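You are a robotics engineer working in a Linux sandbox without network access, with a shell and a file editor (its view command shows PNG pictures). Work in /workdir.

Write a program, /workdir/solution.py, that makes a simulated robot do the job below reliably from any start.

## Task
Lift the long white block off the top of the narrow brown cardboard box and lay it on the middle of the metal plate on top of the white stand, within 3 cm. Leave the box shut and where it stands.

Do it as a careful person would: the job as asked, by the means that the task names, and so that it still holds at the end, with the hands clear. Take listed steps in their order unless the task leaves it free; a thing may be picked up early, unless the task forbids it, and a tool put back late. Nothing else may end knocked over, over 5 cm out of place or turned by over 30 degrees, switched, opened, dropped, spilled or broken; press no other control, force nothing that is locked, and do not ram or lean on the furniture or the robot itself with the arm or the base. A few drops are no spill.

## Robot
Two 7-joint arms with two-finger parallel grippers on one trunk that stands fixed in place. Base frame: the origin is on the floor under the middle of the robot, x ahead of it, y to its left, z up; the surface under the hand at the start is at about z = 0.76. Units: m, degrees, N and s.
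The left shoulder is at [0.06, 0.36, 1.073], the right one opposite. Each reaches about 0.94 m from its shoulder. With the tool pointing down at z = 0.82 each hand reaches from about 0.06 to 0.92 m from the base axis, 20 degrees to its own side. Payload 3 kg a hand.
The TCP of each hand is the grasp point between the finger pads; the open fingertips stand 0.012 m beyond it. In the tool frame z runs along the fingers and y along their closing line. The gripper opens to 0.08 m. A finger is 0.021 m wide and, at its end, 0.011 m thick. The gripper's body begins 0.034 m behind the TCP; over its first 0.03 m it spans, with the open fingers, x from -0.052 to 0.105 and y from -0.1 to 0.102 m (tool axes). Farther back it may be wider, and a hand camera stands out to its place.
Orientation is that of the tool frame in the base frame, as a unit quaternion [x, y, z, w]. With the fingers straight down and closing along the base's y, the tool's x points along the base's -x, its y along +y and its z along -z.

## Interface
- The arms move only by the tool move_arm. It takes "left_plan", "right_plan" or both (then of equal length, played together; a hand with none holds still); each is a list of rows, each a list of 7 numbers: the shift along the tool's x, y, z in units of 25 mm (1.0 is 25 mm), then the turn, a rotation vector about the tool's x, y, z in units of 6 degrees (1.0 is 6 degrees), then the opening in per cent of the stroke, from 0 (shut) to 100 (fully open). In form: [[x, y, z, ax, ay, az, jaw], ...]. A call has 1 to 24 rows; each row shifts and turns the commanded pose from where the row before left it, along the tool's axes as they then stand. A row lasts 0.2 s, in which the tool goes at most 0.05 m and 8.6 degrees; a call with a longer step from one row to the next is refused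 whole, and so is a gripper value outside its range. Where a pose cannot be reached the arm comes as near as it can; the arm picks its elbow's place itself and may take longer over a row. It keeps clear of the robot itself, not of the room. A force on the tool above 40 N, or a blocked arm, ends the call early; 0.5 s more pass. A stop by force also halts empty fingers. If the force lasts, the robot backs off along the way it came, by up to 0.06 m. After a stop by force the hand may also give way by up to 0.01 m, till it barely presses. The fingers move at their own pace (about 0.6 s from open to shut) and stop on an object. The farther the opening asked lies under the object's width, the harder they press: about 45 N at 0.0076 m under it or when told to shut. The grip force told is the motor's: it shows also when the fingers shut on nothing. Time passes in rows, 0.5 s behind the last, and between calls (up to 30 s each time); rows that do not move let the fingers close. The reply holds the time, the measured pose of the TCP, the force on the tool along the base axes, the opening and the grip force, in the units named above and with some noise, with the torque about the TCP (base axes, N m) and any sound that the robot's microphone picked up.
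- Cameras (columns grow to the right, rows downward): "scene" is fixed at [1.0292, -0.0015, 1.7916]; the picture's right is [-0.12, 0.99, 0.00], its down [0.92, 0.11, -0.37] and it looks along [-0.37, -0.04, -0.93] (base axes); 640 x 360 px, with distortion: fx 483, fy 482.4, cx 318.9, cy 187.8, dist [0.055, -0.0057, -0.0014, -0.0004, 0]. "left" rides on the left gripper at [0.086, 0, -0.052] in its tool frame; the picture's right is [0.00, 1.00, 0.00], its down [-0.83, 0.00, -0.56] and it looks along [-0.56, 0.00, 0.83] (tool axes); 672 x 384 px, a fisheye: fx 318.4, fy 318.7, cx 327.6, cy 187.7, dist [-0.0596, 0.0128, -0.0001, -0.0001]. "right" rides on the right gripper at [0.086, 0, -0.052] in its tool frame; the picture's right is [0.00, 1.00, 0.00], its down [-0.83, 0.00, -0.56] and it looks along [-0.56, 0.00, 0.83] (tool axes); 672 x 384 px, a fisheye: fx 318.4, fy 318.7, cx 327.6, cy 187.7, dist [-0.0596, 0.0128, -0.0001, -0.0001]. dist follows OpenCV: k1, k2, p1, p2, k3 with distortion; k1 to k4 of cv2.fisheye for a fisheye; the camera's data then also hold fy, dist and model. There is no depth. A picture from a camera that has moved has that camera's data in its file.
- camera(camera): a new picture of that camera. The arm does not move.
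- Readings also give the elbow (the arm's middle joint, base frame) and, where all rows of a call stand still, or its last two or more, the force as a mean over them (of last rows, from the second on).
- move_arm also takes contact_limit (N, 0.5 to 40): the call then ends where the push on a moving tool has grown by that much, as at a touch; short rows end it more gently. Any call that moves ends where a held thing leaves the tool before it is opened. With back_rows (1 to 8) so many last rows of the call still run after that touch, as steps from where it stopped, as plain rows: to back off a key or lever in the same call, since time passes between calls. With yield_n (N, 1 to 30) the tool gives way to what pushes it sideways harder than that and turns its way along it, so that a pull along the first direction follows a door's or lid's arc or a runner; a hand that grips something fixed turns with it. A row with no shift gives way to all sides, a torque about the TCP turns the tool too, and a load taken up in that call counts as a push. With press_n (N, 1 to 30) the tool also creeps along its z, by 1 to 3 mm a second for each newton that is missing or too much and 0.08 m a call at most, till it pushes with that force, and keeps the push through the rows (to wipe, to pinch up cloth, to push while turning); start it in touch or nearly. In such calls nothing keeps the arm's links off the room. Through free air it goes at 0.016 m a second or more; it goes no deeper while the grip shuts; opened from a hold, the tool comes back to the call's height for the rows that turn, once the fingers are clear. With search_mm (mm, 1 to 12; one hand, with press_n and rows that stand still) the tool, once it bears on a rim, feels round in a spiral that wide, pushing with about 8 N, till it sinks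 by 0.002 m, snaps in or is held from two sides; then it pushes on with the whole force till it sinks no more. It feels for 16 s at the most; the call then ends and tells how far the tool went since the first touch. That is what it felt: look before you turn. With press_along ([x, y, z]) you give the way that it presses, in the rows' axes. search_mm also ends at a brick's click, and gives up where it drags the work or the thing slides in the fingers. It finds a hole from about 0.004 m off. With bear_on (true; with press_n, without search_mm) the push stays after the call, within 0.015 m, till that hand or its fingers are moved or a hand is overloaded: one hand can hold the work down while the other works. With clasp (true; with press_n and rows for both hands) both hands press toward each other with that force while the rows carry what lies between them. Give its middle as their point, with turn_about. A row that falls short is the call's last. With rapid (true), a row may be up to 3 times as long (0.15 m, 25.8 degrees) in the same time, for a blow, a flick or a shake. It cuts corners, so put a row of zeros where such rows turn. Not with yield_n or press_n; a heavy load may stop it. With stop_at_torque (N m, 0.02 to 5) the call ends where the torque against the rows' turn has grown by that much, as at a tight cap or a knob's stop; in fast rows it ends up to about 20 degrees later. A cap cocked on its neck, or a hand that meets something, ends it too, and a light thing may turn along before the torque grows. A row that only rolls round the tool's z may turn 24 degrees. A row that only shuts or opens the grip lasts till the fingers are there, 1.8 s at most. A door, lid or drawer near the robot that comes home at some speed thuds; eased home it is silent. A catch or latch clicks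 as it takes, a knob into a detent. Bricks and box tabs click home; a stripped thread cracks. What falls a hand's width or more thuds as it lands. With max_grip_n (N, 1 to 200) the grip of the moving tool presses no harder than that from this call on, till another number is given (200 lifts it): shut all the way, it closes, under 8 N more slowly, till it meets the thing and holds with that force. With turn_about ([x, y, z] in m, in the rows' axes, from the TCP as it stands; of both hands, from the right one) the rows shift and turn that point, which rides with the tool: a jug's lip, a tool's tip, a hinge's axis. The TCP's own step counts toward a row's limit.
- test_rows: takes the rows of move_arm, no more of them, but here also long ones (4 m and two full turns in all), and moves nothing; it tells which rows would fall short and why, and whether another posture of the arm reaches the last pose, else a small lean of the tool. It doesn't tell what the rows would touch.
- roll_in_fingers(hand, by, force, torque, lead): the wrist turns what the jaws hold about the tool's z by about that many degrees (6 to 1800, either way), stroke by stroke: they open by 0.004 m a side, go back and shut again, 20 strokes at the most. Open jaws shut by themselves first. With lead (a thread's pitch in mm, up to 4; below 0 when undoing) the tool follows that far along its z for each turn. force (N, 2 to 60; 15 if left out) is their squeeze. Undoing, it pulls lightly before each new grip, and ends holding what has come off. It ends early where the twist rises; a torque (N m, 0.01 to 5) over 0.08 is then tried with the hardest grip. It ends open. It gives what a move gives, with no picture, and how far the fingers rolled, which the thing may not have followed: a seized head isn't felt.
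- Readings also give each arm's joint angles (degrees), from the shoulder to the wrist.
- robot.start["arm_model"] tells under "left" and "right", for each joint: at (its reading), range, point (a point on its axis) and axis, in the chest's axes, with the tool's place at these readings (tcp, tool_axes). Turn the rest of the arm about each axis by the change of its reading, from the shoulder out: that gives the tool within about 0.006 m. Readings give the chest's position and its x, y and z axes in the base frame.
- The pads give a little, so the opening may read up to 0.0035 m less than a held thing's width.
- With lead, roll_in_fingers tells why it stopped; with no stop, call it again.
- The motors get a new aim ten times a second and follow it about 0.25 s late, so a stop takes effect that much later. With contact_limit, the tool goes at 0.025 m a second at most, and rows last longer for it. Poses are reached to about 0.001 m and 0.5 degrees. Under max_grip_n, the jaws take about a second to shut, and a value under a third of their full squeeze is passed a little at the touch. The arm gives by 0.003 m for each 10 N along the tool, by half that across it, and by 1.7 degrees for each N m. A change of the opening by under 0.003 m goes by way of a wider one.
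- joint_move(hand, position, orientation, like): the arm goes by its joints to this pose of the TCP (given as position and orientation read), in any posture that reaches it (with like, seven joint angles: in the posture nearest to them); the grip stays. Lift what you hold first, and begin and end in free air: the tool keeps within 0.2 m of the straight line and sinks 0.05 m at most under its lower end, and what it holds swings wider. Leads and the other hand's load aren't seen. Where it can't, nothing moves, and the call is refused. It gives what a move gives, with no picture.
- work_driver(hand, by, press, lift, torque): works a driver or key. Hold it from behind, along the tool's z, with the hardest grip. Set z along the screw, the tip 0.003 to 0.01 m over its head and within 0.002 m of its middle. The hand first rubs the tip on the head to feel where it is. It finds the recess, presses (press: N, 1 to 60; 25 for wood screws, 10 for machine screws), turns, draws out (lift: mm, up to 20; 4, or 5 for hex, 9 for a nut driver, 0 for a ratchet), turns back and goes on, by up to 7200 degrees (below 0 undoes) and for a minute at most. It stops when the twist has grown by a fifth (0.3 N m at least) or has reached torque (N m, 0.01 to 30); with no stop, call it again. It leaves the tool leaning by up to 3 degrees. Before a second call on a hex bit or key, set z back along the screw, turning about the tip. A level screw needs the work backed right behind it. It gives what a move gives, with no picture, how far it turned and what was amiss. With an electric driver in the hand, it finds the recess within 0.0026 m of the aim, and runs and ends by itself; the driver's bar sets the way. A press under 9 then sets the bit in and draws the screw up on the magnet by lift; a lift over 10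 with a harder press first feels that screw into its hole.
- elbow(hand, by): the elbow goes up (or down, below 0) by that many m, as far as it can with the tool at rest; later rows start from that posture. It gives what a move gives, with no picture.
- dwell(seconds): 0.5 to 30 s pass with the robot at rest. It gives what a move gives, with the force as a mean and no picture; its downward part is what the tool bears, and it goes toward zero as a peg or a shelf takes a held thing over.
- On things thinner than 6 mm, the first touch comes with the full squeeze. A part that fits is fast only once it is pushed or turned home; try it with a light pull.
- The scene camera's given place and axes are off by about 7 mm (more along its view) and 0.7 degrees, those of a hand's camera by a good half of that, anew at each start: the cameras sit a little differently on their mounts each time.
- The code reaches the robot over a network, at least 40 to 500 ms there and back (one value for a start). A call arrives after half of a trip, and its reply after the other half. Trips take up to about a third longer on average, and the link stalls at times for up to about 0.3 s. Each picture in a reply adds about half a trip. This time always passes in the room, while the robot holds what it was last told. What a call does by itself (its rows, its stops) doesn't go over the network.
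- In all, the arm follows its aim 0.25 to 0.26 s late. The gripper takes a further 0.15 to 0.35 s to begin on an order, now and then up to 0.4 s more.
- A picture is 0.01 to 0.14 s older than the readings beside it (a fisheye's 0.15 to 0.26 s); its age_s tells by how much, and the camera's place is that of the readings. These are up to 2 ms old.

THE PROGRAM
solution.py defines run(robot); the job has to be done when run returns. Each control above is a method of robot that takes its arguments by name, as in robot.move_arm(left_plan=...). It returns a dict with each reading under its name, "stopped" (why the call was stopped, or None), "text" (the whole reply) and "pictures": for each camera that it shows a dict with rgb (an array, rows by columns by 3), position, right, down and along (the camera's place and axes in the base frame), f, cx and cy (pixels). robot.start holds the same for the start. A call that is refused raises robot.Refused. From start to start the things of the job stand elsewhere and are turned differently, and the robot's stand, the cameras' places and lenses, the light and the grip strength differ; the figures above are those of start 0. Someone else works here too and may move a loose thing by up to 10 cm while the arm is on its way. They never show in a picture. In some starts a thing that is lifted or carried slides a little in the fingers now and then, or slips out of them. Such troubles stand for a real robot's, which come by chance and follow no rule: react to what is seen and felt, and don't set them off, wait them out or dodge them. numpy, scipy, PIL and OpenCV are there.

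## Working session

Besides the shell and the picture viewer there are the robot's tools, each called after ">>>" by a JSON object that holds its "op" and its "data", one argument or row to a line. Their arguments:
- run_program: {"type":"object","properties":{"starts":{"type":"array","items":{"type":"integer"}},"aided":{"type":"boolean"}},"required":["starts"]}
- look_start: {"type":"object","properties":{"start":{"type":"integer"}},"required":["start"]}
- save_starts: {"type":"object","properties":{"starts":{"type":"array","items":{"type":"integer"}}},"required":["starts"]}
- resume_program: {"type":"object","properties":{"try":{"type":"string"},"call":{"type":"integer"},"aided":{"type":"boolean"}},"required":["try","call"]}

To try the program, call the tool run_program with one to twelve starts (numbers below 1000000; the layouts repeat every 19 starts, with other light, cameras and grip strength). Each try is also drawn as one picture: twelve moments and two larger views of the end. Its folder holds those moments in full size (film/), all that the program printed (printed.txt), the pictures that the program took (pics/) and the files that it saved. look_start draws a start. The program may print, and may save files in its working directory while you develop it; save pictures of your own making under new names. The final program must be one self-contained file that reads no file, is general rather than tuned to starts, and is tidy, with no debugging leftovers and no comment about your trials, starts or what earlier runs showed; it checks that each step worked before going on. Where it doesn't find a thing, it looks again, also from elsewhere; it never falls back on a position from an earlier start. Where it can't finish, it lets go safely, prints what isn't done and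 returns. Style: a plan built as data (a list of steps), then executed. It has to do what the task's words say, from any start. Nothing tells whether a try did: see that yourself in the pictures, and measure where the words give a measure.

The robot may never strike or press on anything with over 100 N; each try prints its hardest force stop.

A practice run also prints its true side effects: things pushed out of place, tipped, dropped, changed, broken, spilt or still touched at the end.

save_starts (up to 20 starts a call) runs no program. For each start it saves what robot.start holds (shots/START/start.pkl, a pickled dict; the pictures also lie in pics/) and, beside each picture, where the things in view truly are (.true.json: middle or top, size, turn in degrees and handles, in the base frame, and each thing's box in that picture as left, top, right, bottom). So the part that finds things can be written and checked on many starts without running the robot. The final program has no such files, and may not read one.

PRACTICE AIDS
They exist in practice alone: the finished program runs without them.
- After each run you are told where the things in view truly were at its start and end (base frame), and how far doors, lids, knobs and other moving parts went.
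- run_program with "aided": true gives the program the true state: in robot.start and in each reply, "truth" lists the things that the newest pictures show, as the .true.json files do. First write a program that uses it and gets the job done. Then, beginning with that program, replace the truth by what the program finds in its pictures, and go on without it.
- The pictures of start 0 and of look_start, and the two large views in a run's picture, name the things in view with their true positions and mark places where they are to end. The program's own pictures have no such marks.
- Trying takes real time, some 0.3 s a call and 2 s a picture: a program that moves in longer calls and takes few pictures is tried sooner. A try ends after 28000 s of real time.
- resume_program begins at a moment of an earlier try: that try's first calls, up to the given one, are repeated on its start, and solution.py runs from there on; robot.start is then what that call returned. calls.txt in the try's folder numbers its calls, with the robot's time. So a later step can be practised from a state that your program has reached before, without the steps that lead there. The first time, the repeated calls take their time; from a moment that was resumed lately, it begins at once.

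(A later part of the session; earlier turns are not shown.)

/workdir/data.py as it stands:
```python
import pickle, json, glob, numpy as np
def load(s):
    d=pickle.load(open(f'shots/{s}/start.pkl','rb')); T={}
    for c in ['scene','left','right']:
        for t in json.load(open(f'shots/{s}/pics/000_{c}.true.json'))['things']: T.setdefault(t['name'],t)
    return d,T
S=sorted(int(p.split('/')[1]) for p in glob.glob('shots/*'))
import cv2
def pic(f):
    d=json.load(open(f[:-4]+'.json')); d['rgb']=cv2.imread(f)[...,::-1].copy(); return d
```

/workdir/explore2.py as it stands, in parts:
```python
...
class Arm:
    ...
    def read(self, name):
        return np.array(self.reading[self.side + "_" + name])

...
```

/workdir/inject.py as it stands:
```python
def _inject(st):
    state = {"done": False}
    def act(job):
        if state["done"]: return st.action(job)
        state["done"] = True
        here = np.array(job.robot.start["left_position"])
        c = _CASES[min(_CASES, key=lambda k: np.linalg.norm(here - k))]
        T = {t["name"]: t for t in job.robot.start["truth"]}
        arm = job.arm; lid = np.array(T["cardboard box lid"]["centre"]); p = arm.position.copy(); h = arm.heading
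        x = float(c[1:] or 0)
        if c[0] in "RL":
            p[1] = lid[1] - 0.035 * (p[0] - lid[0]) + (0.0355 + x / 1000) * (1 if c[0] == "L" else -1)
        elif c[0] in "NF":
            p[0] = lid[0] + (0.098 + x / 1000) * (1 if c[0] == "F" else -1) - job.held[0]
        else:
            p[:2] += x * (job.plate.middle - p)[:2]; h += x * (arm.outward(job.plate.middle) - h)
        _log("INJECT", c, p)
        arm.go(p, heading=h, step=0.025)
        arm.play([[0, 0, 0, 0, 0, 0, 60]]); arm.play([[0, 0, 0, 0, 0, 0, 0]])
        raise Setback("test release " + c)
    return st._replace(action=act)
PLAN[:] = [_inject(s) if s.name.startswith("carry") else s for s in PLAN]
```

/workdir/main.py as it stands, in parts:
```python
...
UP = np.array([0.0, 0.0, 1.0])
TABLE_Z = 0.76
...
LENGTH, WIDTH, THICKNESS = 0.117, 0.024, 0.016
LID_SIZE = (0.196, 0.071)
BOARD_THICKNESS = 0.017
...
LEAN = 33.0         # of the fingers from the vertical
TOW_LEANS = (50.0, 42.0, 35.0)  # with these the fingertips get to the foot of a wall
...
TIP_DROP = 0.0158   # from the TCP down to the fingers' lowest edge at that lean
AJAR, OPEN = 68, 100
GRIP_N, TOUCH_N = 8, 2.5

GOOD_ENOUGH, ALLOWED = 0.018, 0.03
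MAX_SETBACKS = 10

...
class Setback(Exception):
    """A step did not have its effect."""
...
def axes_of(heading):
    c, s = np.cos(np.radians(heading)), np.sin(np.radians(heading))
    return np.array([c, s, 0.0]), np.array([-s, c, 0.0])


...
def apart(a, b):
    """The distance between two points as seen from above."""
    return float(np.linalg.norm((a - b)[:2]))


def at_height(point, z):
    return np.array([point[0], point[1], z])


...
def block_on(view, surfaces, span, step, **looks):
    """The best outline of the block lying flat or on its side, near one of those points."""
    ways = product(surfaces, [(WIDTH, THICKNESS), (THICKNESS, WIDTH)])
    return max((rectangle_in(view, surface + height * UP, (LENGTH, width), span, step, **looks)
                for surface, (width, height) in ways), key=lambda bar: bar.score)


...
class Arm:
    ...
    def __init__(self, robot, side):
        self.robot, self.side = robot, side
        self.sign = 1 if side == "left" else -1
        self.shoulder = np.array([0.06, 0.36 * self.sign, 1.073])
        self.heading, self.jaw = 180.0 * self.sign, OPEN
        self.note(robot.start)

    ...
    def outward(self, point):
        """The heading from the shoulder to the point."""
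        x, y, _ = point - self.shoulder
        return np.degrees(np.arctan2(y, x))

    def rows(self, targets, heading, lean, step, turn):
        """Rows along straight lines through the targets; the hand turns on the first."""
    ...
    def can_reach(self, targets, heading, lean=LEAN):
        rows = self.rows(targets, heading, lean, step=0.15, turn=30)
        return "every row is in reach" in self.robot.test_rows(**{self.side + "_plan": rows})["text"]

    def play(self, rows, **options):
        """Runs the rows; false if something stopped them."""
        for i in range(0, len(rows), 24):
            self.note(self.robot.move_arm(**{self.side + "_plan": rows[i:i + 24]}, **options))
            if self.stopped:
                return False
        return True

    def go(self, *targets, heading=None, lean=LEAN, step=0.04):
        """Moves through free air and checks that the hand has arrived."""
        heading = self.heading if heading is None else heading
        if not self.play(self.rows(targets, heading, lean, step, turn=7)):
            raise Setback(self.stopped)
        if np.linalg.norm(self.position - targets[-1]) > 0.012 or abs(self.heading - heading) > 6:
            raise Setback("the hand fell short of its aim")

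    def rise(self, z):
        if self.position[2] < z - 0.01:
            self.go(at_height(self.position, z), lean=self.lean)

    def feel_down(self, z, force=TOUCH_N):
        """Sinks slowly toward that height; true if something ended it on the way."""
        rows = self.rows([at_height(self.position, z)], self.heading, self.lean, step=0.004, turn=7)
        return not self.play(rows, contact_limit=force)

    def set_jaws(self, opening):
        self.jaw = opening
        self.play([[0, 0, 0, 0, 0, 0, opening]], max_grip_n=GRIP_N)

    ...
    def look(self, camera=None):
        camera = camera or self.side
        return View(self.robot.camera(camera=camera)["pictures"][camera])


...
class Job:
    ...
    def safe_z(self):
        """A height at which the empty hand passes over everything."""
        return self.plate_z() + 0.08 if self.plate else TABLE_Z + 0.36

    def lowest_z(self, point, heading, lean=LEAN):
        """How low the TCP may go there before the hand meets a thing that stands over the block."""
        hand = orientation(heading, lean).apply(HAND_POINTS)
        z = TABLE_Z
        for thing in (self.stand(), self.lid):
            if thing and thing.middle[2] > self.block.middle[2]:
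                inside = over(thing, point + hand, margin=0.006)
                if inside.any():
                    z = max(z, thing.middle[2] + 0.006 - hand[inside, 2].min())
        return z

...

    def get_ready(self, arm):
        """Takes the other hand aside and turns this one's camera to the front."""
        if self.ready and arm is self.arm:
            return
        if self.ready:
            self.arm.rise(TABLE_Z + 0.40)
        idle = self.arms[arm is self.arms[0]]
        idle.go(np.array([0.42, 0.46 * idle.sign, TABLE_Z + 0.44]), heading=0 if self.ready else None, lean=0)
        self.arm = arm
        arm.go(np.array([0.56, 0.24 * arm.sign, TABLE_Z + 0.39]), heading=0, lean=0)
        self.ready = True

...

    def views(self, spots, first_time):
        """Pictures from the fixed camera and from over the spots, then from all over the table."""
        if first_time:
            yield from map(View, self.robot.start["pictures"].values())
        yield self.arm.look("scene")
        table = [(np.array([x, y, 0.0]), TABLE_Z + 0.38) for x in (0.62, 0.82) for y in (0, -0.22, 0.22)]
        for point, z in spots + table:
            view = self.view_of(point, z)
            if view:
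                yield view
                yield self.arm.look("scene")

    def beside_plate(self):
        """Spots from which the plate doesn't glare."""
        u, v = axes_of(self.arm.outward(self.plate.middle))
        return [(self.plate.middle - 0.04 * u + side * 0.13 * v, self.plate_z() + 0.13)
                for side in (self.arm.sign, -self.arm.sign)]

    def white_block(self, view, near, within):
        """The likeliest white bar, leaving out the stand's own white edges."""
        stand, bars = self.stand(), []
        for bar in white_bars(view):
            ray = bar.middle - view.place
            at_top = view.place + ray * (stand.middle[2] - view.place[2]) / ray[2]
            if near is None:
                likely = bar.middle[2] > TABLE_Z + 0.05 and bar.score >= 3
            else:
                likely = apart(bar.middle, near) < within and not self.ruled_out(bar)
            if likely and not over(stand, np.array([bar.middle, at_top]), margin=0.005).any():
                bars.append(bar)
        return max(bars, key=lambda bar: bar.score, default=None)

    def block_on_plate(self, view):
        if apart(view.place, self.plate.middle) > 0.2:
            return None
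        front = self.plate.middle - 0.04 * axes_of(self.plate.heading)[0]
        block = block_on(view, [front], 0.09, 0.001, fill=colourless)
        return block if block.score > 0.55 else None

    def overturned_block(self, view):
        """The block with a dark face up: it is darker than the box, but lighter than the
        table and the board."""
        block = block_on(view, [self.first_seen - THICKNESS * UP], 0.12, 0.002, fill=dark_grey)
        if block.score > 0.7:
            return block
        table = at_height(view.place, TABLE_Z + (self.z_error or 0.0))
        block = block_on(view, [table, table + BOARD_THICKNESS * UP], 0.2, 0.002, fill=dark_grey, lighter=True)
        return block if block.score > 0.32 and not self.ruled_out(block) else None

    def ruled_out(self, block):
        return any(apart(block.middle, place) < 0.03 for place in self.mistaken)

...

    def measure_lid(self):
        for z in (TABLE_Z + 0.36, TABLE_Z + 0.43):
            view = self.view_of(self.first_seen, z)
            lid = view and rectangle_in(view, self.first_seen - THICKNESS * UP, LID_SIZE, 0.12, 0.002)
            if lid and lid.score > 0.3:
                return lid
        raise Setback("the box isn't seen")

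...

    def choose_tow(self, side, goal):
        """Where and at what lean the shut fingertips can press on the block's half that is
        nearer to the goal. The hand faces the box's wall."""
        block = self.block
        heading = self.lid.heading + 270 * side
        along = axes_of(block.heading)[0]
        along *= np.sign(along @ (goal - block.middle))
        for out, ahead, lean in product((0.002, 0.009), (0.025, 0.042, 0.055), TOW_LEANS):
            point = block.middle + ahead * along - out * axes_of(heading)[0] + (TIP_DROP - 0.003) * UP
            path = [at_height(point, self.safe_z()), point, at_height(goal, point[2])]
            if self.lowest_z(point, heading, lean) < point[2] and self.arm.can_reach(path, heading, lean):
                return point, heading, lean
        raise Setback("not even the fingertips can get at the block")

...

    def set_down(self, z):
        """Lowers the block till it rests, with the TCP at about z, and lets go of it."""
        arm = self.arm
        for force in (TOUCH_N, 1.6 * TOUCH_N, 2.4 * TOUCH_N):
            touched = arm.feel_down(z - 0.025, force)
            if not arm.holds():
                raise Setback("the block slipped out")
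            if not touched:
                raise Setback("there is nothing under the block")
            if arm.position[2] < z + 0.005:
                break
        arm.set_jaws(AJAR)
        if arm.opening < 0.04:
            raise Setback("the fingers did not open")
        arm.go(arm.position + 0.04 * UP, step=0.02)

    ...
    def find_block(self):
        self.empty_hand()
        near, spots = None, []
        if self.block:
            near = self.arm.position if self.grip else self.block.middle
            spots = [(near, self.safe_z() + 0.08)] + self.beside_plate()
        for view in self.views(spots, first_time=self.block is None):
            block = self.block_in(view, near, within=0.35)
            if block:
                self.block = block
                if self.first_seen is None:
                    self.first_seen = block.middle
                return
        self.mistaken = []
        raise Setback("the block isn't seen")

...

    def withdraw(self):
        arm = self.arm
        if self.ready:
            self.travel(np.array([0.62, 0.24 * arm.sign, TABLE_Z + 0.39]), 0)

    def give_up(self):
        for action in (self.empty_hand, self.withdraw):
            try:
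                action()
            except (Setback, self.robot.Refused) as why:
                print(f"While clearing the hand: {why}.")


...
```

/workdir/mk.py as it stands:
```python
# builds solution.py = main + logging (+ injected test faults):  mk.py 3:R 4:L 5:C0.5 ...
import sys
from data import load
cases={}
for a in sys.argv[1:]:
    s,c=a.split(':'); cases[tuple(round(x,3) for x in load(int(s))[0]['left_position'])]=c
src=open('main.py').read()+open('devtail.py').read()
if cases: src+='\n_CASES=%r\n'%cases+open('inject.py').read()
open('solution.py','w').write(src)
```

```bash
cd /workdir; python3 - <<'E'
s=open('main.py').read()
def rep(a,b,n=1):
    global s
    assert s.count(a)==n,(a,s.count(a))
    s=s.replace(a,b)
def between(a,b,new):
    global s
    i=s.index(a); j=s.index(b,i)
    s=s[:i]+new+s[j:]
rep("GRIP_N, TOUCH_N = 8, 2.5","GRIP_N, TOUCH_N, PRESS_N, BUMP_N = 8, 2.5, 4, 8")
rep("MAX_SETBACKS = 10","STRAY = 0.25        # how far from its place on the box the block can have got\nMAX_SETBACKS = 10")
rep('''        self.heading, self.jaw = 180.0 * self.sign, OPEN
''','''        self.home = np.array([0.56, 0.24 * self.sign, TABLE_Z + 0.39])
        self.aside = np.array([0.42, 0.46 * self.sign, TABLE_Z + 0.44])
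        self.heading, self.jaw = 180.0 * self.sign, OPEN
''')
between('    def go(self','    def rise(','''    def go(self, target, heading=None, lean=LEAN, step=0.04, **options):
        """Moves in a straight line and checks that the hand has arrived."""
        heading = self.heading if heading is None else heading
        if not self.play(self.rows([target], heading, lean, step, turn=7), **options):
            raise Setback(self.stopped)
        if np.linalg.norm(self.position - target) > 0.012 or abs(self.heading - heading) > 6:
            raise Setback("the hand fell short of its aim")

''')
between('    def get_ready(','    def views(','''    def get_ready(self, arm, heading=0):
        """Takes the other hand aside and turns this one, upright and near the trunk."""
        if self.ready:
            self.arm.rise(self.safe_z())
            self.arm.go(self.arm.home, lean=0)
        if not self.ready or arm is not self.arm:
            idle = self.arms[arm is self.arms[0]]
            idle.go(idle.aside, heading=0 if self.ready else None, lean=0)
        self.arm, self.ready = arm, True
        arm.go(arm.home, heading=heading, lean=0)

    def travel(self, target, heading, lean=LEAN):
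        """Up, across and slowly down, as far as these are needed."""
        arm, z = self.arm, self.safe_z()
        arm.rise(z)
        arm.go(at_height(target, max(z, target[2])), heading=heading, lean=lean)
        if target[2] < z:
            arm.go(target, heading=heading, lean=lean, step=0.01, contact_limit=BUMP_N)

    def view_of(self, point, z):
        """A picture from straight over the point with the TCP at z; None if out of reach."""
        if not self.ready:
            self.get_ready(self.arm)
        heading = self.arm.outward(point)
        target = at_height(point, z) - 0.05 * axes_of(heading)[0]
        if not self.arm.can_reach([target], heading):
            return None
        self.travel(target, heading)
        return self.arm.look()

''')
rep("likely = apart(bar.middle, near) < within and not self.ruled_out(bar)","likely = self.may_be(bar, near, within)")
between('    def overturned_block(','    def measure_lid(','''    def overturned_block(self, view, near, within):
        """The block with a dark face up: it is darker than the box, but lighter than the
        table and the board."""
        block = block_on(view, [self.first_seen - THICKNESS * UP], 0.12, 0.002, fill=dark_grey)
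        if block.score > 0.7:
            return block
        table = at_height(view.place, TABLE_Z + (self.z_error or 0.0))
        block = block_on(view, [table, table + BOARD_THICKNESS * UP], 0.2, 0.002, fill=dark_grey, lighter=True)
        return block if block.score > 0.32 and self.may_be(block, near, within) else None

    def may_be(self, block, near, within):
        return (apart(block.middle, near) < within and apart(block.middle, self.first_seen) < STRAY
                and all(apart(block.middle, place) > 0.03 for place in self.mistaken))

    def block_in(self, view, near, within):
        block = self.white_block(view, near, within)
        if not block and self.grip and view.fisheye:
            block = self.block_on_plate(view) or self.overturned_block(view, near, within)
        return block

''')
between('    def choose_tow(','    def set_down(','''    def choose_tow(self, goal):
        """Where and at what lean the shut fingertips can press on the block's half that is
        nearer to the goal."""
        arm, block = self.arm, self.block
        along = axes_of(block.heading)[0]
        along *= np.sign(along @ (goal - block.middle))
        for out, ahead, lean in product((0.002, 0.007), (0.02, 0.033, 0.046), TOW_LEANS):
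            point = block.middle + ahead * along - out * axes_of(arm.heading)[0] + (TIP_DROP - 0.003) * UP
            path = [at_height(point, self.safe_z()), point, at_height(goal, point[2])]
            if self.lowest_z(point, arm.heading, lean) < point[2] and arm.can_reach(path, arm.heading, lean):
                return point, lean
        raise Setback("not even the fingertips can get at the block")

    def tow_block(self):
        """Draws the block along under the fingertips, to beside the near end of the box. The
        hand of that side does it, facing the box's wall."""
        lid, carrier = self.lid, self.arm
        u, v = axes_of(lid.heading)
        side = 1 if (self.block.middle - lid.middle) @ v > 0 else -1
        goal = lid.middle - (LID_SIZE[0] / 2 + 0.05) * u + side * (LID_SIZE[1] / 2 + 0.055) * v
        arm = next(arm for arm in self.arms if arm.sign == side)
        self.get_ready(arm, lid.heading + 270 * side)
        point, lean = self.choose_tow(goal)
        z = point[2] - (self.z_error or 0.0)
        arm.set_jaws(0)
        self.travel(at_height(point, z + 0.03), arm.heading, lean)
        if not arm.feel_down(z - 0.02, PRESS_N):
            raise Setback("the fingertips did not land on the block")
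        arm.go(at_height(goal, arm.position[2]), lean=lean, step=0.01, contact_limit=BUMP_N)
        arm.rise(self.safe_z())
        arm.set_jaws(AJAR)
        self.get_ready(carrier)
        self.block = self.block._replace(middle=at_height(goal + 0.03 * u, self.block.middle[2]))

''')
between('        near, spots = None, []','            if block:','''        spots = []
        if self.block:
            last = self.arm.position if self.grip else self.block.middle
            spots = [(last, self.safe_z() + 0.08), *self.beside_plate(), (self.first_seen, self.safe_z() + 0.08)]
        for view in self.views(spots, first_time=self.block is None):
            block = self.block_in(view, self.first_seen, STRAY)
''')
between('    def withdraw(','    def give_up(','''    def withdraw(self):
        if self.ready:
            self.get_ready(self.arm)

''')
open('main.py','w').write(s)
E
grep -n "\.go(" main.py; python3 mk.py 10:R2 4:R6 2:L2 14:L6 3:C0.3 16:C0.5 13:C0.75 && sed -i 's/^MAX_SETBACKS = 10/MAX_SETBACKS = 3/' solution.py && python3 -c "import solution"
```

```text
364:            self.go(at_height(self.position, z), lean=self.lean)
435:            self.arm.go(self.arm.home, lean=0)
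438:            idle.go(idle.aside, heading=0 if self.ready else None, lean=0)
440:        arm.go(arm.home, heading=heading, lean=0)
446:        arm.go(at_height(target, max(z, target[2])), heading=heading, lean=lean)
448:            arm.go(target, heading=heading, lean=lean, step=0.01, contact_limit=BUMP_N)
571:        arm.go(at_height(goal, arm.position[2]), lean=lean, step=0.01, contact_limit=BUMP_N)
591:        arm.go(arm.position + 0.04 * UP, step=0.02)
600:            arm.go(at_height(self.grip.point, z), heading=self.grip.heading, step=0.025)
680:                arm.go(hover, heading=grip.heading)
690:        arm.go(at_height(grip.point, hover[2] - 0.005), heading=grip.heading)
697:        arm.go(at_height(grip.point, touch + 0.0015))
712:        arm.go(at_height(arm.position, self.plate_z() + TIP_DROP + 0.032), step=0.02)
735:            arm.go(arm.position + self.sag * UP, step=0.02)
736:        arm.go(at_height(aim, arm.position[2]), heading=heading, step=0.025)
```

>>> {"op": "run_program", "data": {
  "starts": [10,14,3,16],
  "aided": true
}}

```text
start 10: the program ran to its end; ended at 130 s after 92 calls; force stops 0; side effects: white block was dropped, not set down; picture: runs/017_start10/film.png
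truly, at the start (base frame, m): white block middle [0.671, -0.014, 0.883]; mounting plate top [0.9, -0.19, 0.928], turned -90.0 degrees; cardboard box lid middle [0.661, 0.005, 0.874], turned to -0.0 degrees (shut 0.0, open 150.0); cardboard box middle [0.657, 0.005, 0.816], turned -93.0 degrees; usb lead middle [0.666, 0.154, 0.764]; data plug middle [0.612, 0.306, 0.764], turned 30.0 degrees; flat usb plug middle [0.516, 0.306, 0.764], turned -5.0 degrees; data lead middle [0.767, 0.093, 0.766]; jog button middle [0.68, 0.42, 0.803], slid to -0.0 (shut 0.0, open 0.003); red stop knob middle [0.742, 0.42, 0.819], slid to 0.0 (shut 0.0, open 0.007); jog pendant middle [0.71, 0.42, 0.78], turned -90.0 degrees
truly, at the end (base frame, m): white block middle [0.695, -0.059, 0.785]; mounting plate top [0.9, -0.19, 0.928], turned -90.0 degrees; yellow sticky flag middle [0.599, -0.219, 0.779], turned 178.0 degrees; yellow sticky flag middle [0.535, -0.202, 0.777], turned 85.0 degrees; cardboard box lid middle [0.661, 0.005, 0.874], turned to -0.0 degrees (shut 0.0, open 150.0); black board middle [0.634, -0.226, 0.768], turned -92.0 degrees; control box power switch middle [0.802, -0.236, 0.796], turned to 9.0 degrees (shut -9.0, open 9.0); clear button middle [0.802, -0.212, 0.796], slid to -0.0 (shut 0.0, open 0.002); home button middle [0.802, -0.19, 0.797], slid to -0.0 (shut 0.0, open 0.002); cardboard box middle [0.657, 0.005, 0.816], turned -93.0 degrees; self test button middle [0.802, -0.166, 0.798], slid to -0.0 (shut 0.0, open 0.002)
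truly, parts that move: cardboard box lid turns from 0 (shut) to 150 (open) degrees: -0 at the start, -0 to -0 on the way, -0 at the end; jog button slides from 0 (shut) to 3 (open) mm: -0 at the start, -0 to -0 on the way, -0 at the end; red stop knob slides from 0 (shut) to 7 (open) mm: 0 at the start, 0 to 0 on the way, 0 at the end; control box power switch turns from -9 (shut) to 9 (open) degrees: 9 at the start, 9 to 9 on the way, 9 at the end; self test button slides from 0 (shut) to 2 (open) mm: -0 at the start, -0 to -0 on the way, -0 at the end; clear button slides from 0 (shut) to 2 (open) mm: -0 at the start, -0 to -0 on the way, -0 at the end; home button slides from 0 (shut) to 2 (open) mm: -0 at the start, -0 to -0 on the way, -0 at the end
Could not lift the block: stopped in row 5 (right hand): the held thing left the tool; the commanded pose is now the measured one.
Could not lift the block: stopped in row 5 (right hand): the held thing left the tool; the commanded pose is now the measured one.
Could not lift the block: stopped in row 5 (right hand): the held thing left the tool; the commanded pose is now the measured one.
Could not carry the block: test release R2.
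Not done: carry the block, lay the block on the plate, check where it lies, withdraw.

start 14: the program ran to its end; ended at 149 s after 79 calls; force stops 0; side effects: none; picture: runs/017_start14/film.png
truly, at the start (base frame, m): white block middle [0.662, 0.08, 0.883]; mounting plate top [0.95, -0.14, 0.928], turned -90.0 degrees; yellow sticky flag middle [0.585, -0.152, 0.777], turned 85.0 degrees; yellow sticky flag middle [0.649, -0.169, 0.779], turned 178.0 degrees; cardboard box lid middle [0.711, 0.055, 0.874], turned to -0.0 degrees (shut 0.0, open 150.0); black board middle [0.684, -0.176, 0.768], turned -92.0 degrees; yellow sticky flag middle [0.624, -0.418, 0.76], turned 138.0 degrees; flat usb plug middle [0.566, 0.356, 0.764], turned -5.0 degrees
truly, at the end (base frame, m): white block middle [0.946, -0.14, 0.936]; mounting plate top [0.95, -0.14, 0.928], turned -90.0 degrees; yellow sticky flag middle [0.585, -0.152, 0.777], turned 85.0 degrees; yellow sticky flag middle [0.649, -0.169, 0.779], turned 178.0 degrees; black board middle [0.684, -0.176, 0.768], turned -92.0 degrees; cardboard box lid middle [0.711, 0.055, 0.874], turned to -0.0 degrees (shut 0.0, open 150.0); yellow sticky flag middle [0.624, -0.418, 0.76], turned 138.0 degrees
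truly, parts that move: cardboard box lid turns from 0 (shut) to 150 (open) degrees: -0 at the start, -0 to -0 on the way, -0 at the end; self test button slides from 0 (shut) to 2 (open) mm: -0 at the start, -0 to -0 on the way, -0 at the end; home button slides from 0 (shut) to 2 (open) mm: -0 at the start, -0 to -0 on the way, -0 at the end; clear button slides from 0 (shut) to 2 (open) mm: -0 at the start, -0 to -0 on the way, -0 at the end; control box power switch turns from -9 (shut) to 9 (open) degrees: 9 at the start, 9 to 9 on the way, 9 at the end; jog button slides from 0 (shut) to 3 (open) mm: -0 at the start, -0 to -0 on the way, -0 at the end; red stop knob slides from 0 (shut) to 7 (open) mm: 0 at the start, 0 to 0 on the way, 0 at the end
Could not carry the block: test release L6.
The block lies 0.2 cm from the plate's middle.
Done.

start 3: the program ran to its end; ended at 186 s after 96 calls; force stops 0; side effects: white block was dropped, not set down; picture: runs/017_start3/film.png
truly, at the start (base frame, m): white block middle [0.711, 0.048, 0.883]; mounting plate top [0.95, -0.14, 0.928], turned -90.0 degrees; yellow sticky flag middle [0.649, -0.169, 0.779], turned 178.0 degrees; cardboard box lid middle [0.711, 0.054, 0.874], turned to -0.0 degrees (shut 0.0, open 150.0); yellow sticky flag middle [0.585, -0.152, 0.777], turned 85.0 degrees; black board middle [0.684, -0.177, 0.768], turned -92.0 degrees; yellow sticky flag middle [0.624, -0.418, 0.76], turned 138.0 degrees; small screwdriver middle [0.663, -0.494, 0.767], turned -53.0 degrees; flat usb plug middle [0.566, 0.356, 0.764], turned -5.0 degrees; driver bit middle [0.729, -0.499, 0.763], turned -88.0 degrees
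truly, at the end (base frame, m): white block middle [0.787, -0.001, 0.785]; mounting plate top [0.95, -0.14, 0.928], turned -90.0 degrees; yellow sticky flag middle [0.585, -0.152, 0.777], turned 85.0 degrees; yellow sticky flag middle [0.649, -0.169, 0.779], turned 178.0 degrees; black board middle [0.684, -0.177, 0.768], turned -92.0 degrees; cardboard box lid middle [0.711, 0.054, 0.874], turned to -0.0 degrees (shut 0.0, open 150.0); yellow sticky flag middle [0.624, -0.418, 0.76], turned 138.0 degrees
truly, parts that move: cardboard box lid turns from 0 (shut) to 150 (open) degrees: -0 at the start, -0 to -0 on the way, -0 at the end; self test button slides from 0 (shut) to 2 (open) mm: -0 at the start, -0 to -0 on the way, -0 at the end; home button slides from 0 (shut) to 2 (open) mm: -0 at the start, -0 to -0 on the way, -0 at the end; clear button slides from 0 (shut) to 2 (open) mm: -0 at the start, -0 to -0 on the way, -0 at the end; control box power switch turns from -9 (shut) to 9 (open) degrees: 9 at the start, 9 to 9 on the way, 9 at the end
Could not carry the block: test release C0.3.
Could not make room to grip it: stopped in row 14 (right hand): the force on the tool changed by as much as was asked; the commanded pose now lies on the row's line, as far along as the tool got.
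Could not make room to grip it: stopped in row 16 (right hand): the force on the tool changed by as much as was asked; the commanded pose now lies on the row's line, as far along as the tool got.
Could not make room to grip it: stopped in row 14 (right hand): the force on the tool changed by as much as was asked; the commanded pose now lies on the row's line, as far along as the tool got.
Not done: make room to grip it, reach the block, grip the block, lift the block, carry the block, lay the block on the plate, check where it lies, withdraw.

start 16: the program ran to its end; ended at 183 s after 78 calls; force stops 0; side effects: none; picture: runs/017_start16/film.png
truly, at the start (base frame, m): white block middle [0.712, 0.093, 0.883]; mounting plate top [0.9, -0.09, 0.928], turned -90.0 degrees; cardboard box lid middle [0.661, 0.105, 0.874], turned to -0.0 degrees (shut 0.0, open 150.0); cardboard box middle [0.657, 0.105, 0.816], turned -93.0 degrees; usb lead middle [0.666, 0.254, 0.764]; data lead middle [0.767, 0.192, 0.766]; yellow sticky flag middle [0.599, -0.119, 0.779], turned 178.0 degrees; data plug middle [0.612, 0.405, 0.764], turned 30.0 degrees; black board middle [0.634, -0.127, 0.768], turned -92.0 degrees; flat usb plug middle [0.516, 0.406, 0.764], turned -5.0 degrees; yellow sticky flag middle [0.535, -0.102, 0.777], turned 85.0 degrees; yellow sticky flag middle [0.574, -0.368, 0.76], turned 138.0 degrees
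truly, at the end (base frame, m): white block middle [0.899, -0.097, 0.936]; mounting plate top [0.9, -0.09, 0.928], turned -90.0 degrees; yellow sticky flag middle [0.599, -0.119, 0.779], turned 178.0 degrees; yellow sticky flag middle [0.535, -0.102, 0.777], turned 85.0 degrees; black board middle [0.634, -0.127, 0.768], turned -92.0 degrees; yellow sticky flag middle [0.574, -0.368, 0.76], turned 138.0 degrees; small screwdriver middle [0.613, -0.444, 0.767], turned -53.0 degrees; control box power switch middle [0.802, -0.137, 0.796], turned to 9.0 degrees (shut -9.0, open 9.0); clear button middle [0.802, -0.112, 0.796], slid to -0.0 (shut 0.0, open 0.002); flat usb plug middle [0.516, 0.406, 0.764], turned -5.0 degrees
truly, parts that move: cardboard box lid turns from 0 (shut) to 150 (open) degrees: -0 at the start, -0 to -0 on the way, -0 at the end; control box power switch turns from -9 (shut) to 9 (open) degrees: 9 at the start, 9 to 9 on the way, 9 at the end; self test button slides from 0 (shut) to 2 (open) mm: -0 at the start, -0 to -0 on the way, -0 at the end; home button slides from 0 (shut) to 2 (open) mm: -0 at the start, -0 to -0 on the way, -0 at the end; clear button slides from 0 (shut) to 2 (open) mm: -0 at the start, -0 to -0 on the way, -0 at the end
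Could not carry the block: test release C0.5.
The block lies 0.9 cm from the plate's middle.
Done.
```

```bash
cd /workdir; sed -n '/^reach/,/INJECT/p' runs/017_start10/log.txt | cut -c1-190 | head -120
```

```text
reach the block
   mv 18.0 r [0.6434, -0.0138, 1.0148] 0.0539 0.1  [([0.671, -0.014, 0.883], 0.891)]
   mv 21.1 r [0.644, -0.0136, 0.9564] 0.0539 0.1  [([0.671, -0.014, 0.883], 0.891)]
   camera {'camera': 'right'} [([0.671, -0.014, 0.883], 0.891)]
   mv 22.8 r [0.6716, -0.0154, 0.9496] 0.0539 0.1  [([0.671, -0.014, 0.883], 0.891)]
   mv 27.0 r [0.6725, -0.014, 0.8907] 0.0539 0.0 stopped in row 17 (right hand): the force on the tool changed by as much as [([0.671, -0.014, 0.883], 0.891)]
   mv 28.0 r [0.6714, -0.0134, 0.8922] 0.0539 0.0  [([0.671, -0.014, 0.883], 0.891)]
  -> Seen(middle=array([ 0.6717, -0.0138,  0.8991]), heading=177.58223724365234, size=(0.117, 0.024421207855943153), score=13) 
grip the block
   mv 31.6 r [0.6714, -0.0135, 0.8927] 0.0225 6.9  [([0.671, -0.014, 0.883], 0.891)]
lift the block
   mv 34.0 r [0.6726, -0.0151, 0.9745] 0.0124 0.1 stopped in row 5 (right hand): the held thing left the tool; the commanded  [([0.681, -0.013, 0.883], 0.891)]
  !! Setback('stopped in row 5 (right hand): the held thing left the tool; the commanded pose is now the measured one')
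  -> held None sag 0.0000 zerr 0.008221354002720727
find the block
   dwell {'seconds': 0.5} [([0.681, -0.013, 0.883], 0.891)]
   mv 36.7 r [0.6726, -0.015, 0.9744] 0.0547 0.1  [([0.681, -0.013, 0.883], 0.891)]
   camera {'camera': 'scene'} [([0.681, -0.013, 0.883], 0.891)]
   mv 38.4 r [0.6731, -0.0146, 1.0083] 0.0547 0.1  [([0.681, -0.013, 0.883], 0.891)]
   mv 40.4 r [0.628, -0.0383, 1.0859] 0.0547 0.0  [([0.681, -0.013, 0.883], 0.891)]
   camera {'camera': 'right'} [([0.681, -0.013, 0.883], 0.891)]
  -> Seen(middle=array([ 0.6814, -0.0131,  0.9028]), heading=178.21683502197266, size=(0.117, 0.024466905505897894), score=13) 
measure the block
   mv 42.3 r [0.6387, -0.0392, 1.0174] 0.0547 0.1  [([0.681, -0.013, 0.883], 0.891)]
   camera {'camera': 'right'} [([0.681, -0.013, 0.883], 0.891)]
  -> Seen(middle=array([ 0.6813, -0.0136,  0.9005]), heading=178.20950317382812, size=(0.117, 0.02439217369237421), score=14) 
make room to grip it
reach the block
   mv 45.1 r [0.6532, -0.0124, 1.0085] 0.0547 0.0  [([0.681, -0.013, 0.883], 0.891)]
   mv 48.0 r [0.6529, -0.012, 0.9557] 0.0547 0.2  [([0.681, -0.013, 0.883], 0.891)]
   camera {'camera': 'right'} [([0.681, -0.013, 0.883], 0.891)]
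   mv 49.6 r [0.681, -0.0129, 0.9497] 0.0547 0.1  [([0.681, -0.013, 0.883], 0.891)]
   mv 53.9 r [0.6806, -0.0139, 0.8908] 0.0547 0.2 stopped in row 17 (right hand): the force on the tool changed by as much as [([0.681, -0.013, 0.883], 0.891)]
   mv 54.8 r [0.6813, -0.0135, 0.8919] 0.0547 0.1  [([0.681, -0.013, 0.883], 0.891)]
  -> Seen(middle=array([ 0.6813, -0.0135,  0.8994]), heading=178.2278289794922, size=(0.117, 0.024460510225719177), score=13) 
grip the block
   mv 58.4 r [0.6814, -0.0137, 0.892] 0.0227 6.5  [([0.681, -0.014, 0.883], 0.891)]
lift the block
   mv 60.8 r [0.6804, -0.0137, 0.9757] 0.0145 0.2 stopped in row 5 (right hand): the held thing left the tool; the commanded  [([0.689, -0.015, 0.883], 0.891)]
  !! Setback('stopped in row 5 (right hand): the held thing left the tool; the commanded pose is now the measured one')
  -> held None sag 0.0000 zerr 0.008221354002720727
find the block
   dwell {'seconds': 0.5} [([0.689, -0.015, 0.883], 0.891)]
   mv 63.6 r [0.6804, -0.0137, 0.9757] 0.0546 0.0  [([0.689, -0.015, 0.883], 0.891)]
   camera {'camera': 'scene'} [([0.689, -0.015, 0.883], 0.891)]
   mv 65.4 r [0.6797, -0.0125, 1.0072] 0.0546 0.0  [([0.689, -0.015, 0.883], 0.891)]
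   mv 67.1 r [0.637, -0.039, 1.088] 0.0546 0.0  [([0.689, -0.015, 0.883], 0.891)]
   camera {'camera': 'right'} [([0.689, -0.015, 0.883], 0.891)]
  -> Seen(middle=array([ 0.6899, -0.0139,  0.9024]), heading=178.5457992553711, size=(0.117, 0.024740081199517417), score=14) 
measure the block
   mv 69.0 r [0.6463, -0.0396, 1.0176] 0.0546 0.1  [([0.689, -0.015, 0.883], 0.891)]
   camera {'camera': 'right'} [([0.689, -0.015, 0.883], 0.891)]
  -> Seen(middle=array([ 0.6901, -0.0148,  0.9011]), heading=178.558837890625, size=(0.117, 0.024576444554452476), score=16) 
make room to grip it
reach the block
   mv 72.0 r [0.6619, -0.0133, 1.0075] 0.0546 0.2  [([0.689, -0.015, 0.883], 0.891)]
   mv 74.8 r [0.6606, -0.0136, 0.9555] 0.0546 0.0  [([0.689, -0.015, 0.883], 0.891)]
   camera {'camera': 'right'} [([0.689, -0.015, 0.883], 0.891)]
   mv 76.5 r [0.6898, -0.0134, 0.9519] 0.0546 0.0  [([0.689, -0.015, 0.883], 0.891)]
   mv 80.8 r [0.6927, -0.0139, 0.8909] 0.0546 0.1 stopped in row 18 (right hand): the force on the tool changed by as much as [([0.689, -0.015, 0.883], 0.891)]
   mv 81.9 r [0.6891, -0.0156, 0.8928] 0.0546 0.0  [([0.689, -0.015, 0.883], 0.891)]
  -> Seen(middle=array([ 0.6901, -0.0142,  0.8993]), heading=178.44605255126953, size=(0.117, 0.024765625031488575), score=15) 
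grip the block
   mv 85.5 r [0.689, -0.0152, 0.8931] 0.023 5.8  [([0.689, -0.015, 0.883], 0.891)]
lift the block
   mv 88.0 r [0.6889, -0.0153, 0.9755] 0.0051 0.1 stopped in row 5 (right hand): the held thing left the tool; the commanded  [([0.7, -0.015, 0.883], 0.891)]
  !! Setback('stopped in row 5 (right hand): the held thing left the tool; the commanded pose is now the measured one')
  -> held None sag 0.0000 zerr 0.008221354002720727
find the block
   dwell {'seconds': 0.5} [([0.7, -0.016, 0.883], 0.891)]
   mv 90.9 r [0.689, -0.0153, 0.9755] 0.0541 0.1  [([0.7, -0.016, 0.883], 0.891)]
   camera {'camera': 'scene'} [([0.7, -0.016, 0.883], 0.891)]
   mv 93.3 r [0.6888, -0.0141, 1.0076] 0.0541 0.1  [([0.7, -0.016, 0.883], 0.891)]
   mv 95.2 r [0.6448, -0.0397, 1.0875] 0.0541 0.0  [([0.7, -0.016, 0.883], 0.891)]
   camera {'camera': 'right'} [([0.7, -0.016, 0.883], 0.891)]
  -> Seen(middle=array([ 0.7003, -0.015 ,  0.9027]), heading=177.3243637084961, size=(0.117, 0.02438697930531346), score=13) 
measure the block
   mv 97.1 r [0.6561, -0.038, 1.0187] 0.0541 0.0  [([0.7, -0.016, 0.883], 0.891)]
   camera {'camera': 'right'} [([0.7, -0.016, 0.883], 0.891)]
  -> Seen(middle=array([ 0.7004, -0.0158,  0.9002]), heading=177.26405334472656, size=(0.117, 0.024480722061620924), score=13) 
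make room to grip it
reach the block
   mv 100.0 r [0.6727, -0.0157, 1.0061] 0.0541 0.1  [([0.7, -0.016, 0.883], 0.891)]
   mv 103.6 r [0.6725, -0.0137, 0.9555] 0.0541 0.0  [([0.7, -0.016, 0.883], 0.891)]
   camera {'camera': 'right'} [([0.7, -0.016, 0.883], 0.891)]
   mv 105.3 r [0.7015, -0.0158, 0.9505] 0.0541 0.2  [([0.7, -0.016, 0.883], 0.891)]
   mv 109.5 r [0.7008, -0.0161, 0.8908] 0.0538 0.1 stopped in row 17 (right hand): the force on the tool changed by as much as [([0.7, -0.016, 0.883], 0.891)]
   mv 110.5 r [0.6995, -0.0149, 0.8918] 0.0539 0.1  [([0.7, -0.016, 0.883], 0.891)]
  -> Seen(middle=array([ 0.7006, -0.0154,  0.8995]), heading=177.2608184814453, size=(0.117, 0.024540627395056344), score=15) 
grip the block
   mv 113.8 r [0.6995, -0.015, 0.892] 0.0228 7.0  [([0.7, -0.015, 0.883], 0.891)]
lift the block
   mv 115.7 r [0.7, -0.016, 0.9758] 0.0228 6.5  [([0.7, -0.016, 0.967], 0.975)]
   camera {'camera': 'right'} [([0.701, -0.016, 0.967], 0.975)]
  -> held [0.0011 0.0003] sag 0.0020 zerr 0.008221354002720727
INJECT R2 [ 0.7    -0.0339  0.9758]
```

```bash
cd /workdir; sed -n '/INJECT/,$p' runs/017_start3/log.txt | cut -c1-200 | head -42; sed -n '/^reach/,/INJECT/p' runs/016_start4/log.txt | cut -c1-190 | head -18
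```

```text
INJECT C0.3 [ 0.7712 -0.0042  0.9731]
   mv 31.5 r [0.7722, -0.0039, 0.9742] 0.0226 6.7  [([0.789, -0.003, 0.965], 0.973)]
   mv 32.7 r [0.7723, -0.0041, 0.9742] 0.0474 0.1  [([0.787, -0.001, 0.785], 0.793)]
   mv 36.7 r [0.7723, -0.0041, 0.9742] 0.0 31.9  [([0.787, -0.001, 0.785], 0.793)]
find the block
   dwell {'seconds': 0.5} [([0.787, -0.001, 0.785], 0.793)]
   mv 39.2 r [0.7723, -0.0041, 0.9742] 0.054 0.2  [([0.787, -0.001, 0.785], 0.793)]
   camera {'camera': 'scene'} [([0.787, -0.001, 0.785], 0.793)]
   mv 40.6 r [0.7709, -0.0037, 1.0069] 0.054 0.0  [([0.787, -0.001, 0.785], 0.793)]
   mv 42.0 r [0.7275, -0.0256, 1.0842] 0.054 0.1  [([0.787, -0.001, 0.785], 0.793)]
   camera {'camera': 'right'} [([0.787, -0.001, 0.785], 0.793)]
  -> Seen(middle=array([0.7903, 0.0043, 0.8051]), heading=8.13472843170166, size=(0.117, 0.024695958859336273), score=13) 
measure the block
   mv 43.4 r [0.7461, -0.0199, 1.0181] 0.054 0.0  [([0.787, -0.001, 0.785], 0.793)]
   camera {'camera': 'right'} [([0.787, -0.001, 0.785], 0.793)]
   mv 45.1 r [0.67, 0.0253, 1.1188] 0.054 0.1  [([0.787, -0.001, 0.785], 0.793)]
   camera {'camera': 'right'} [([0.787, -0.001, 0.785], 0.793)]
  -> Seen(middle=array([0.7902, 0.005 , 0.8042]), heading=8.496245384216309, size=(0.117, 0.024624666128952574), score=15) Seen(middle=array([0.7082, 0.0606, 0.8806]), heading=-3.0, size=(0.196, 0.071
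make room to grip it
   mv 48.2 r [0.5643, -0.2403, 1.1491] 0.054 0.1  [([0.787, -0.001, 0.785], 0.793)]
   mv 53.6 r [0.5614, -0.2401, 1.1489] 0.054 0.0  [([0.787, -0.001, 0.785], 0.793)]
   mv 58.2 r [0.5597, -0.2398, 1.1487] 0.054 0.0  [([0.787, -0.001, 0.785], 0.793)]
   mv 62.3 r [0.5596, -0.2397, 1.1486] 0.0 6.2  [([0.787, -0.001, 0.785], 0.793)]
   mv 64.8 r [0.7439, -0.0056, 1.0069] 0.0 6.9  [([0.787, -0.001, 0.785], 0.793)]
   mv 70.8 r [0.7446, -0.0031, 0.8816] 0.0 7.2 stopped in row 14 (right hand): the force on the tool changed by as much as [([0.787, -0.001, 0.785], 0.793)]
  !! Setback("stopped in row 14 (right hand): the force on the tool changed by as much as was asked; the commanded pose now lies on the row's line, as far along as the tool got")
choose an arm
   mv 72.3 r [0.7462, -0.0028, 1.004] 0.0 7.0  [([0.787, -0.001, 0.785], 0.793)]
   mv 74.7 r [0.5597, -0.2415, 1.1486] 0.0 7.4  [([0.787, -0.001, 0.785], 0.793)]
   mv 80.1 r [0.5595, -0.2411, 1.1494] 0.0 7.0  [([0.787, -0.001, 0.785], 0.793)]
   mv 84.0 r [0.5593, -0.2414, 1.1497] 0.0 7.8  [([0.787, -0.001, 0.785], 0.793)]
measure the plate
   mv 86.7 r [0.886, -0.1518, 1.0636] 0.0 7.4  [([0.787, -0.001, 0.785], 0.793)]
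   camera {'camera': 'right'} [([0.787, -0.001, 0.785], 0.793)]
  -> Seen(middle=array([ 0.9495, -0.1362,  0.931 ]), heading=-0.042147804430636225, size=(0.18, 0.18), score=9.59611945697323)
find the block
   dwell {'seconds': 0.5} [([0.787, -0.001, 0.785], 0.793)]
   mv 89.5 r [0.8859, -0.1521, 1.0638] 0.0543 0.1  [([0.787, -0.001, 0.785], 0.793)]
   camera {'camera': 'scene'} [([0.787, -0.001, 0.785], 0.793)]
  -> Seen(middle=array([ 0.7729, -0.0129,  0.846 ]), heading=7.787929058074951, size=(0.117, 0.025054873515095694), score=12) Seen(middle=array([0.7082, 0.0606, 0.8806]), heading=-3.0, size=(0.196, 0.
measure the block
   mv 91.7 r [0.729, -0.0353, 1.0182] 0.0543 0.1  [([0.787, -0.001, 0.785], 0.793)]
reach the block
   mv 19.9 r [0.5979, -0.0151, 0.953] 0.054 0.0  [([0.627, -0.016, 0.883], 0.891)]
   camera {'camera': 'right'} [([0.627, -0.016, 0.883], 0.891)]
   mv 21.9 r [0.6237, -0.0162, 0.9489] 0.054 0.0  [([0.627, -0.016, 0.883], 0.891)]
   mv 26.1 r [0.6223, -0.0152, 0.8908] 0.054 0.1 stopped in row 17 (right hand): the force on the tool changed by as much as [([0.627, -0.016, 0.883], 0.891)]
   mv 27.1 r [0.6244, -0.0168, 0.8917] 0.054 0.1  [([0.627, -0.016, 0.883], 0.891)]
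  -> Seen(middle=array([ 0.6242, -0.0163,  0.8967]), heading=177.51013946533203, size=(0.117, 0.02414198373931824), score=14) 
grip the block
   mv 29.9 r [0.6243, -0.0166, 0.8918] 0.023 6.7  [([0.627, -0.017, 0.883], 0.891)]
lift the block
   mv 32.6 r [0.6254, -0.0165, 0.975] 0.001 0.1 stopped in row 5 (right hand): the held thing left the tool; the commanded  [([0.628, -0.016, 0.883], 0.891)]
  !! Setback('stopped in row 5 (right hand): the held thing left the tool; the commanded pose is now the measured one')
  -> held None sag 0.0000 zerr 0.0063395812726589895
find the block
   dwell {'seconds': 0.5} [([0.628, -0.016, 0.883], 0.891)]
   mv 35.5 r [0.6254, -0.0164, 0.9752] 0.0539 0.0  [([0.628, -0.016, 0.883], 0.891)]
   camera {'camera': 'scene'} [([0.628, -0.016, 0.883], 0.891)]
  -> Seen(middle=array([ 0.5958, -0.0071,  0.8173]), heading=175.97457885742188, size=(0.117, 0.02395026681342991), score=3) 
```

```bash
cd /workdir; sed -i 's/inside = over(thing, point + hand, margin=0.006)/inside = over(thing, point + hand, margin=0.01)/' main.py; python3 mk.py 10:R2 2:L2 13:C0.75 5:F4 && sed -i 's/^MAX_SETBACKS = 10/MAX_SETBACKS = 4/' solution.py && python3 -c "import solution"
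```

```text
(no output)
```

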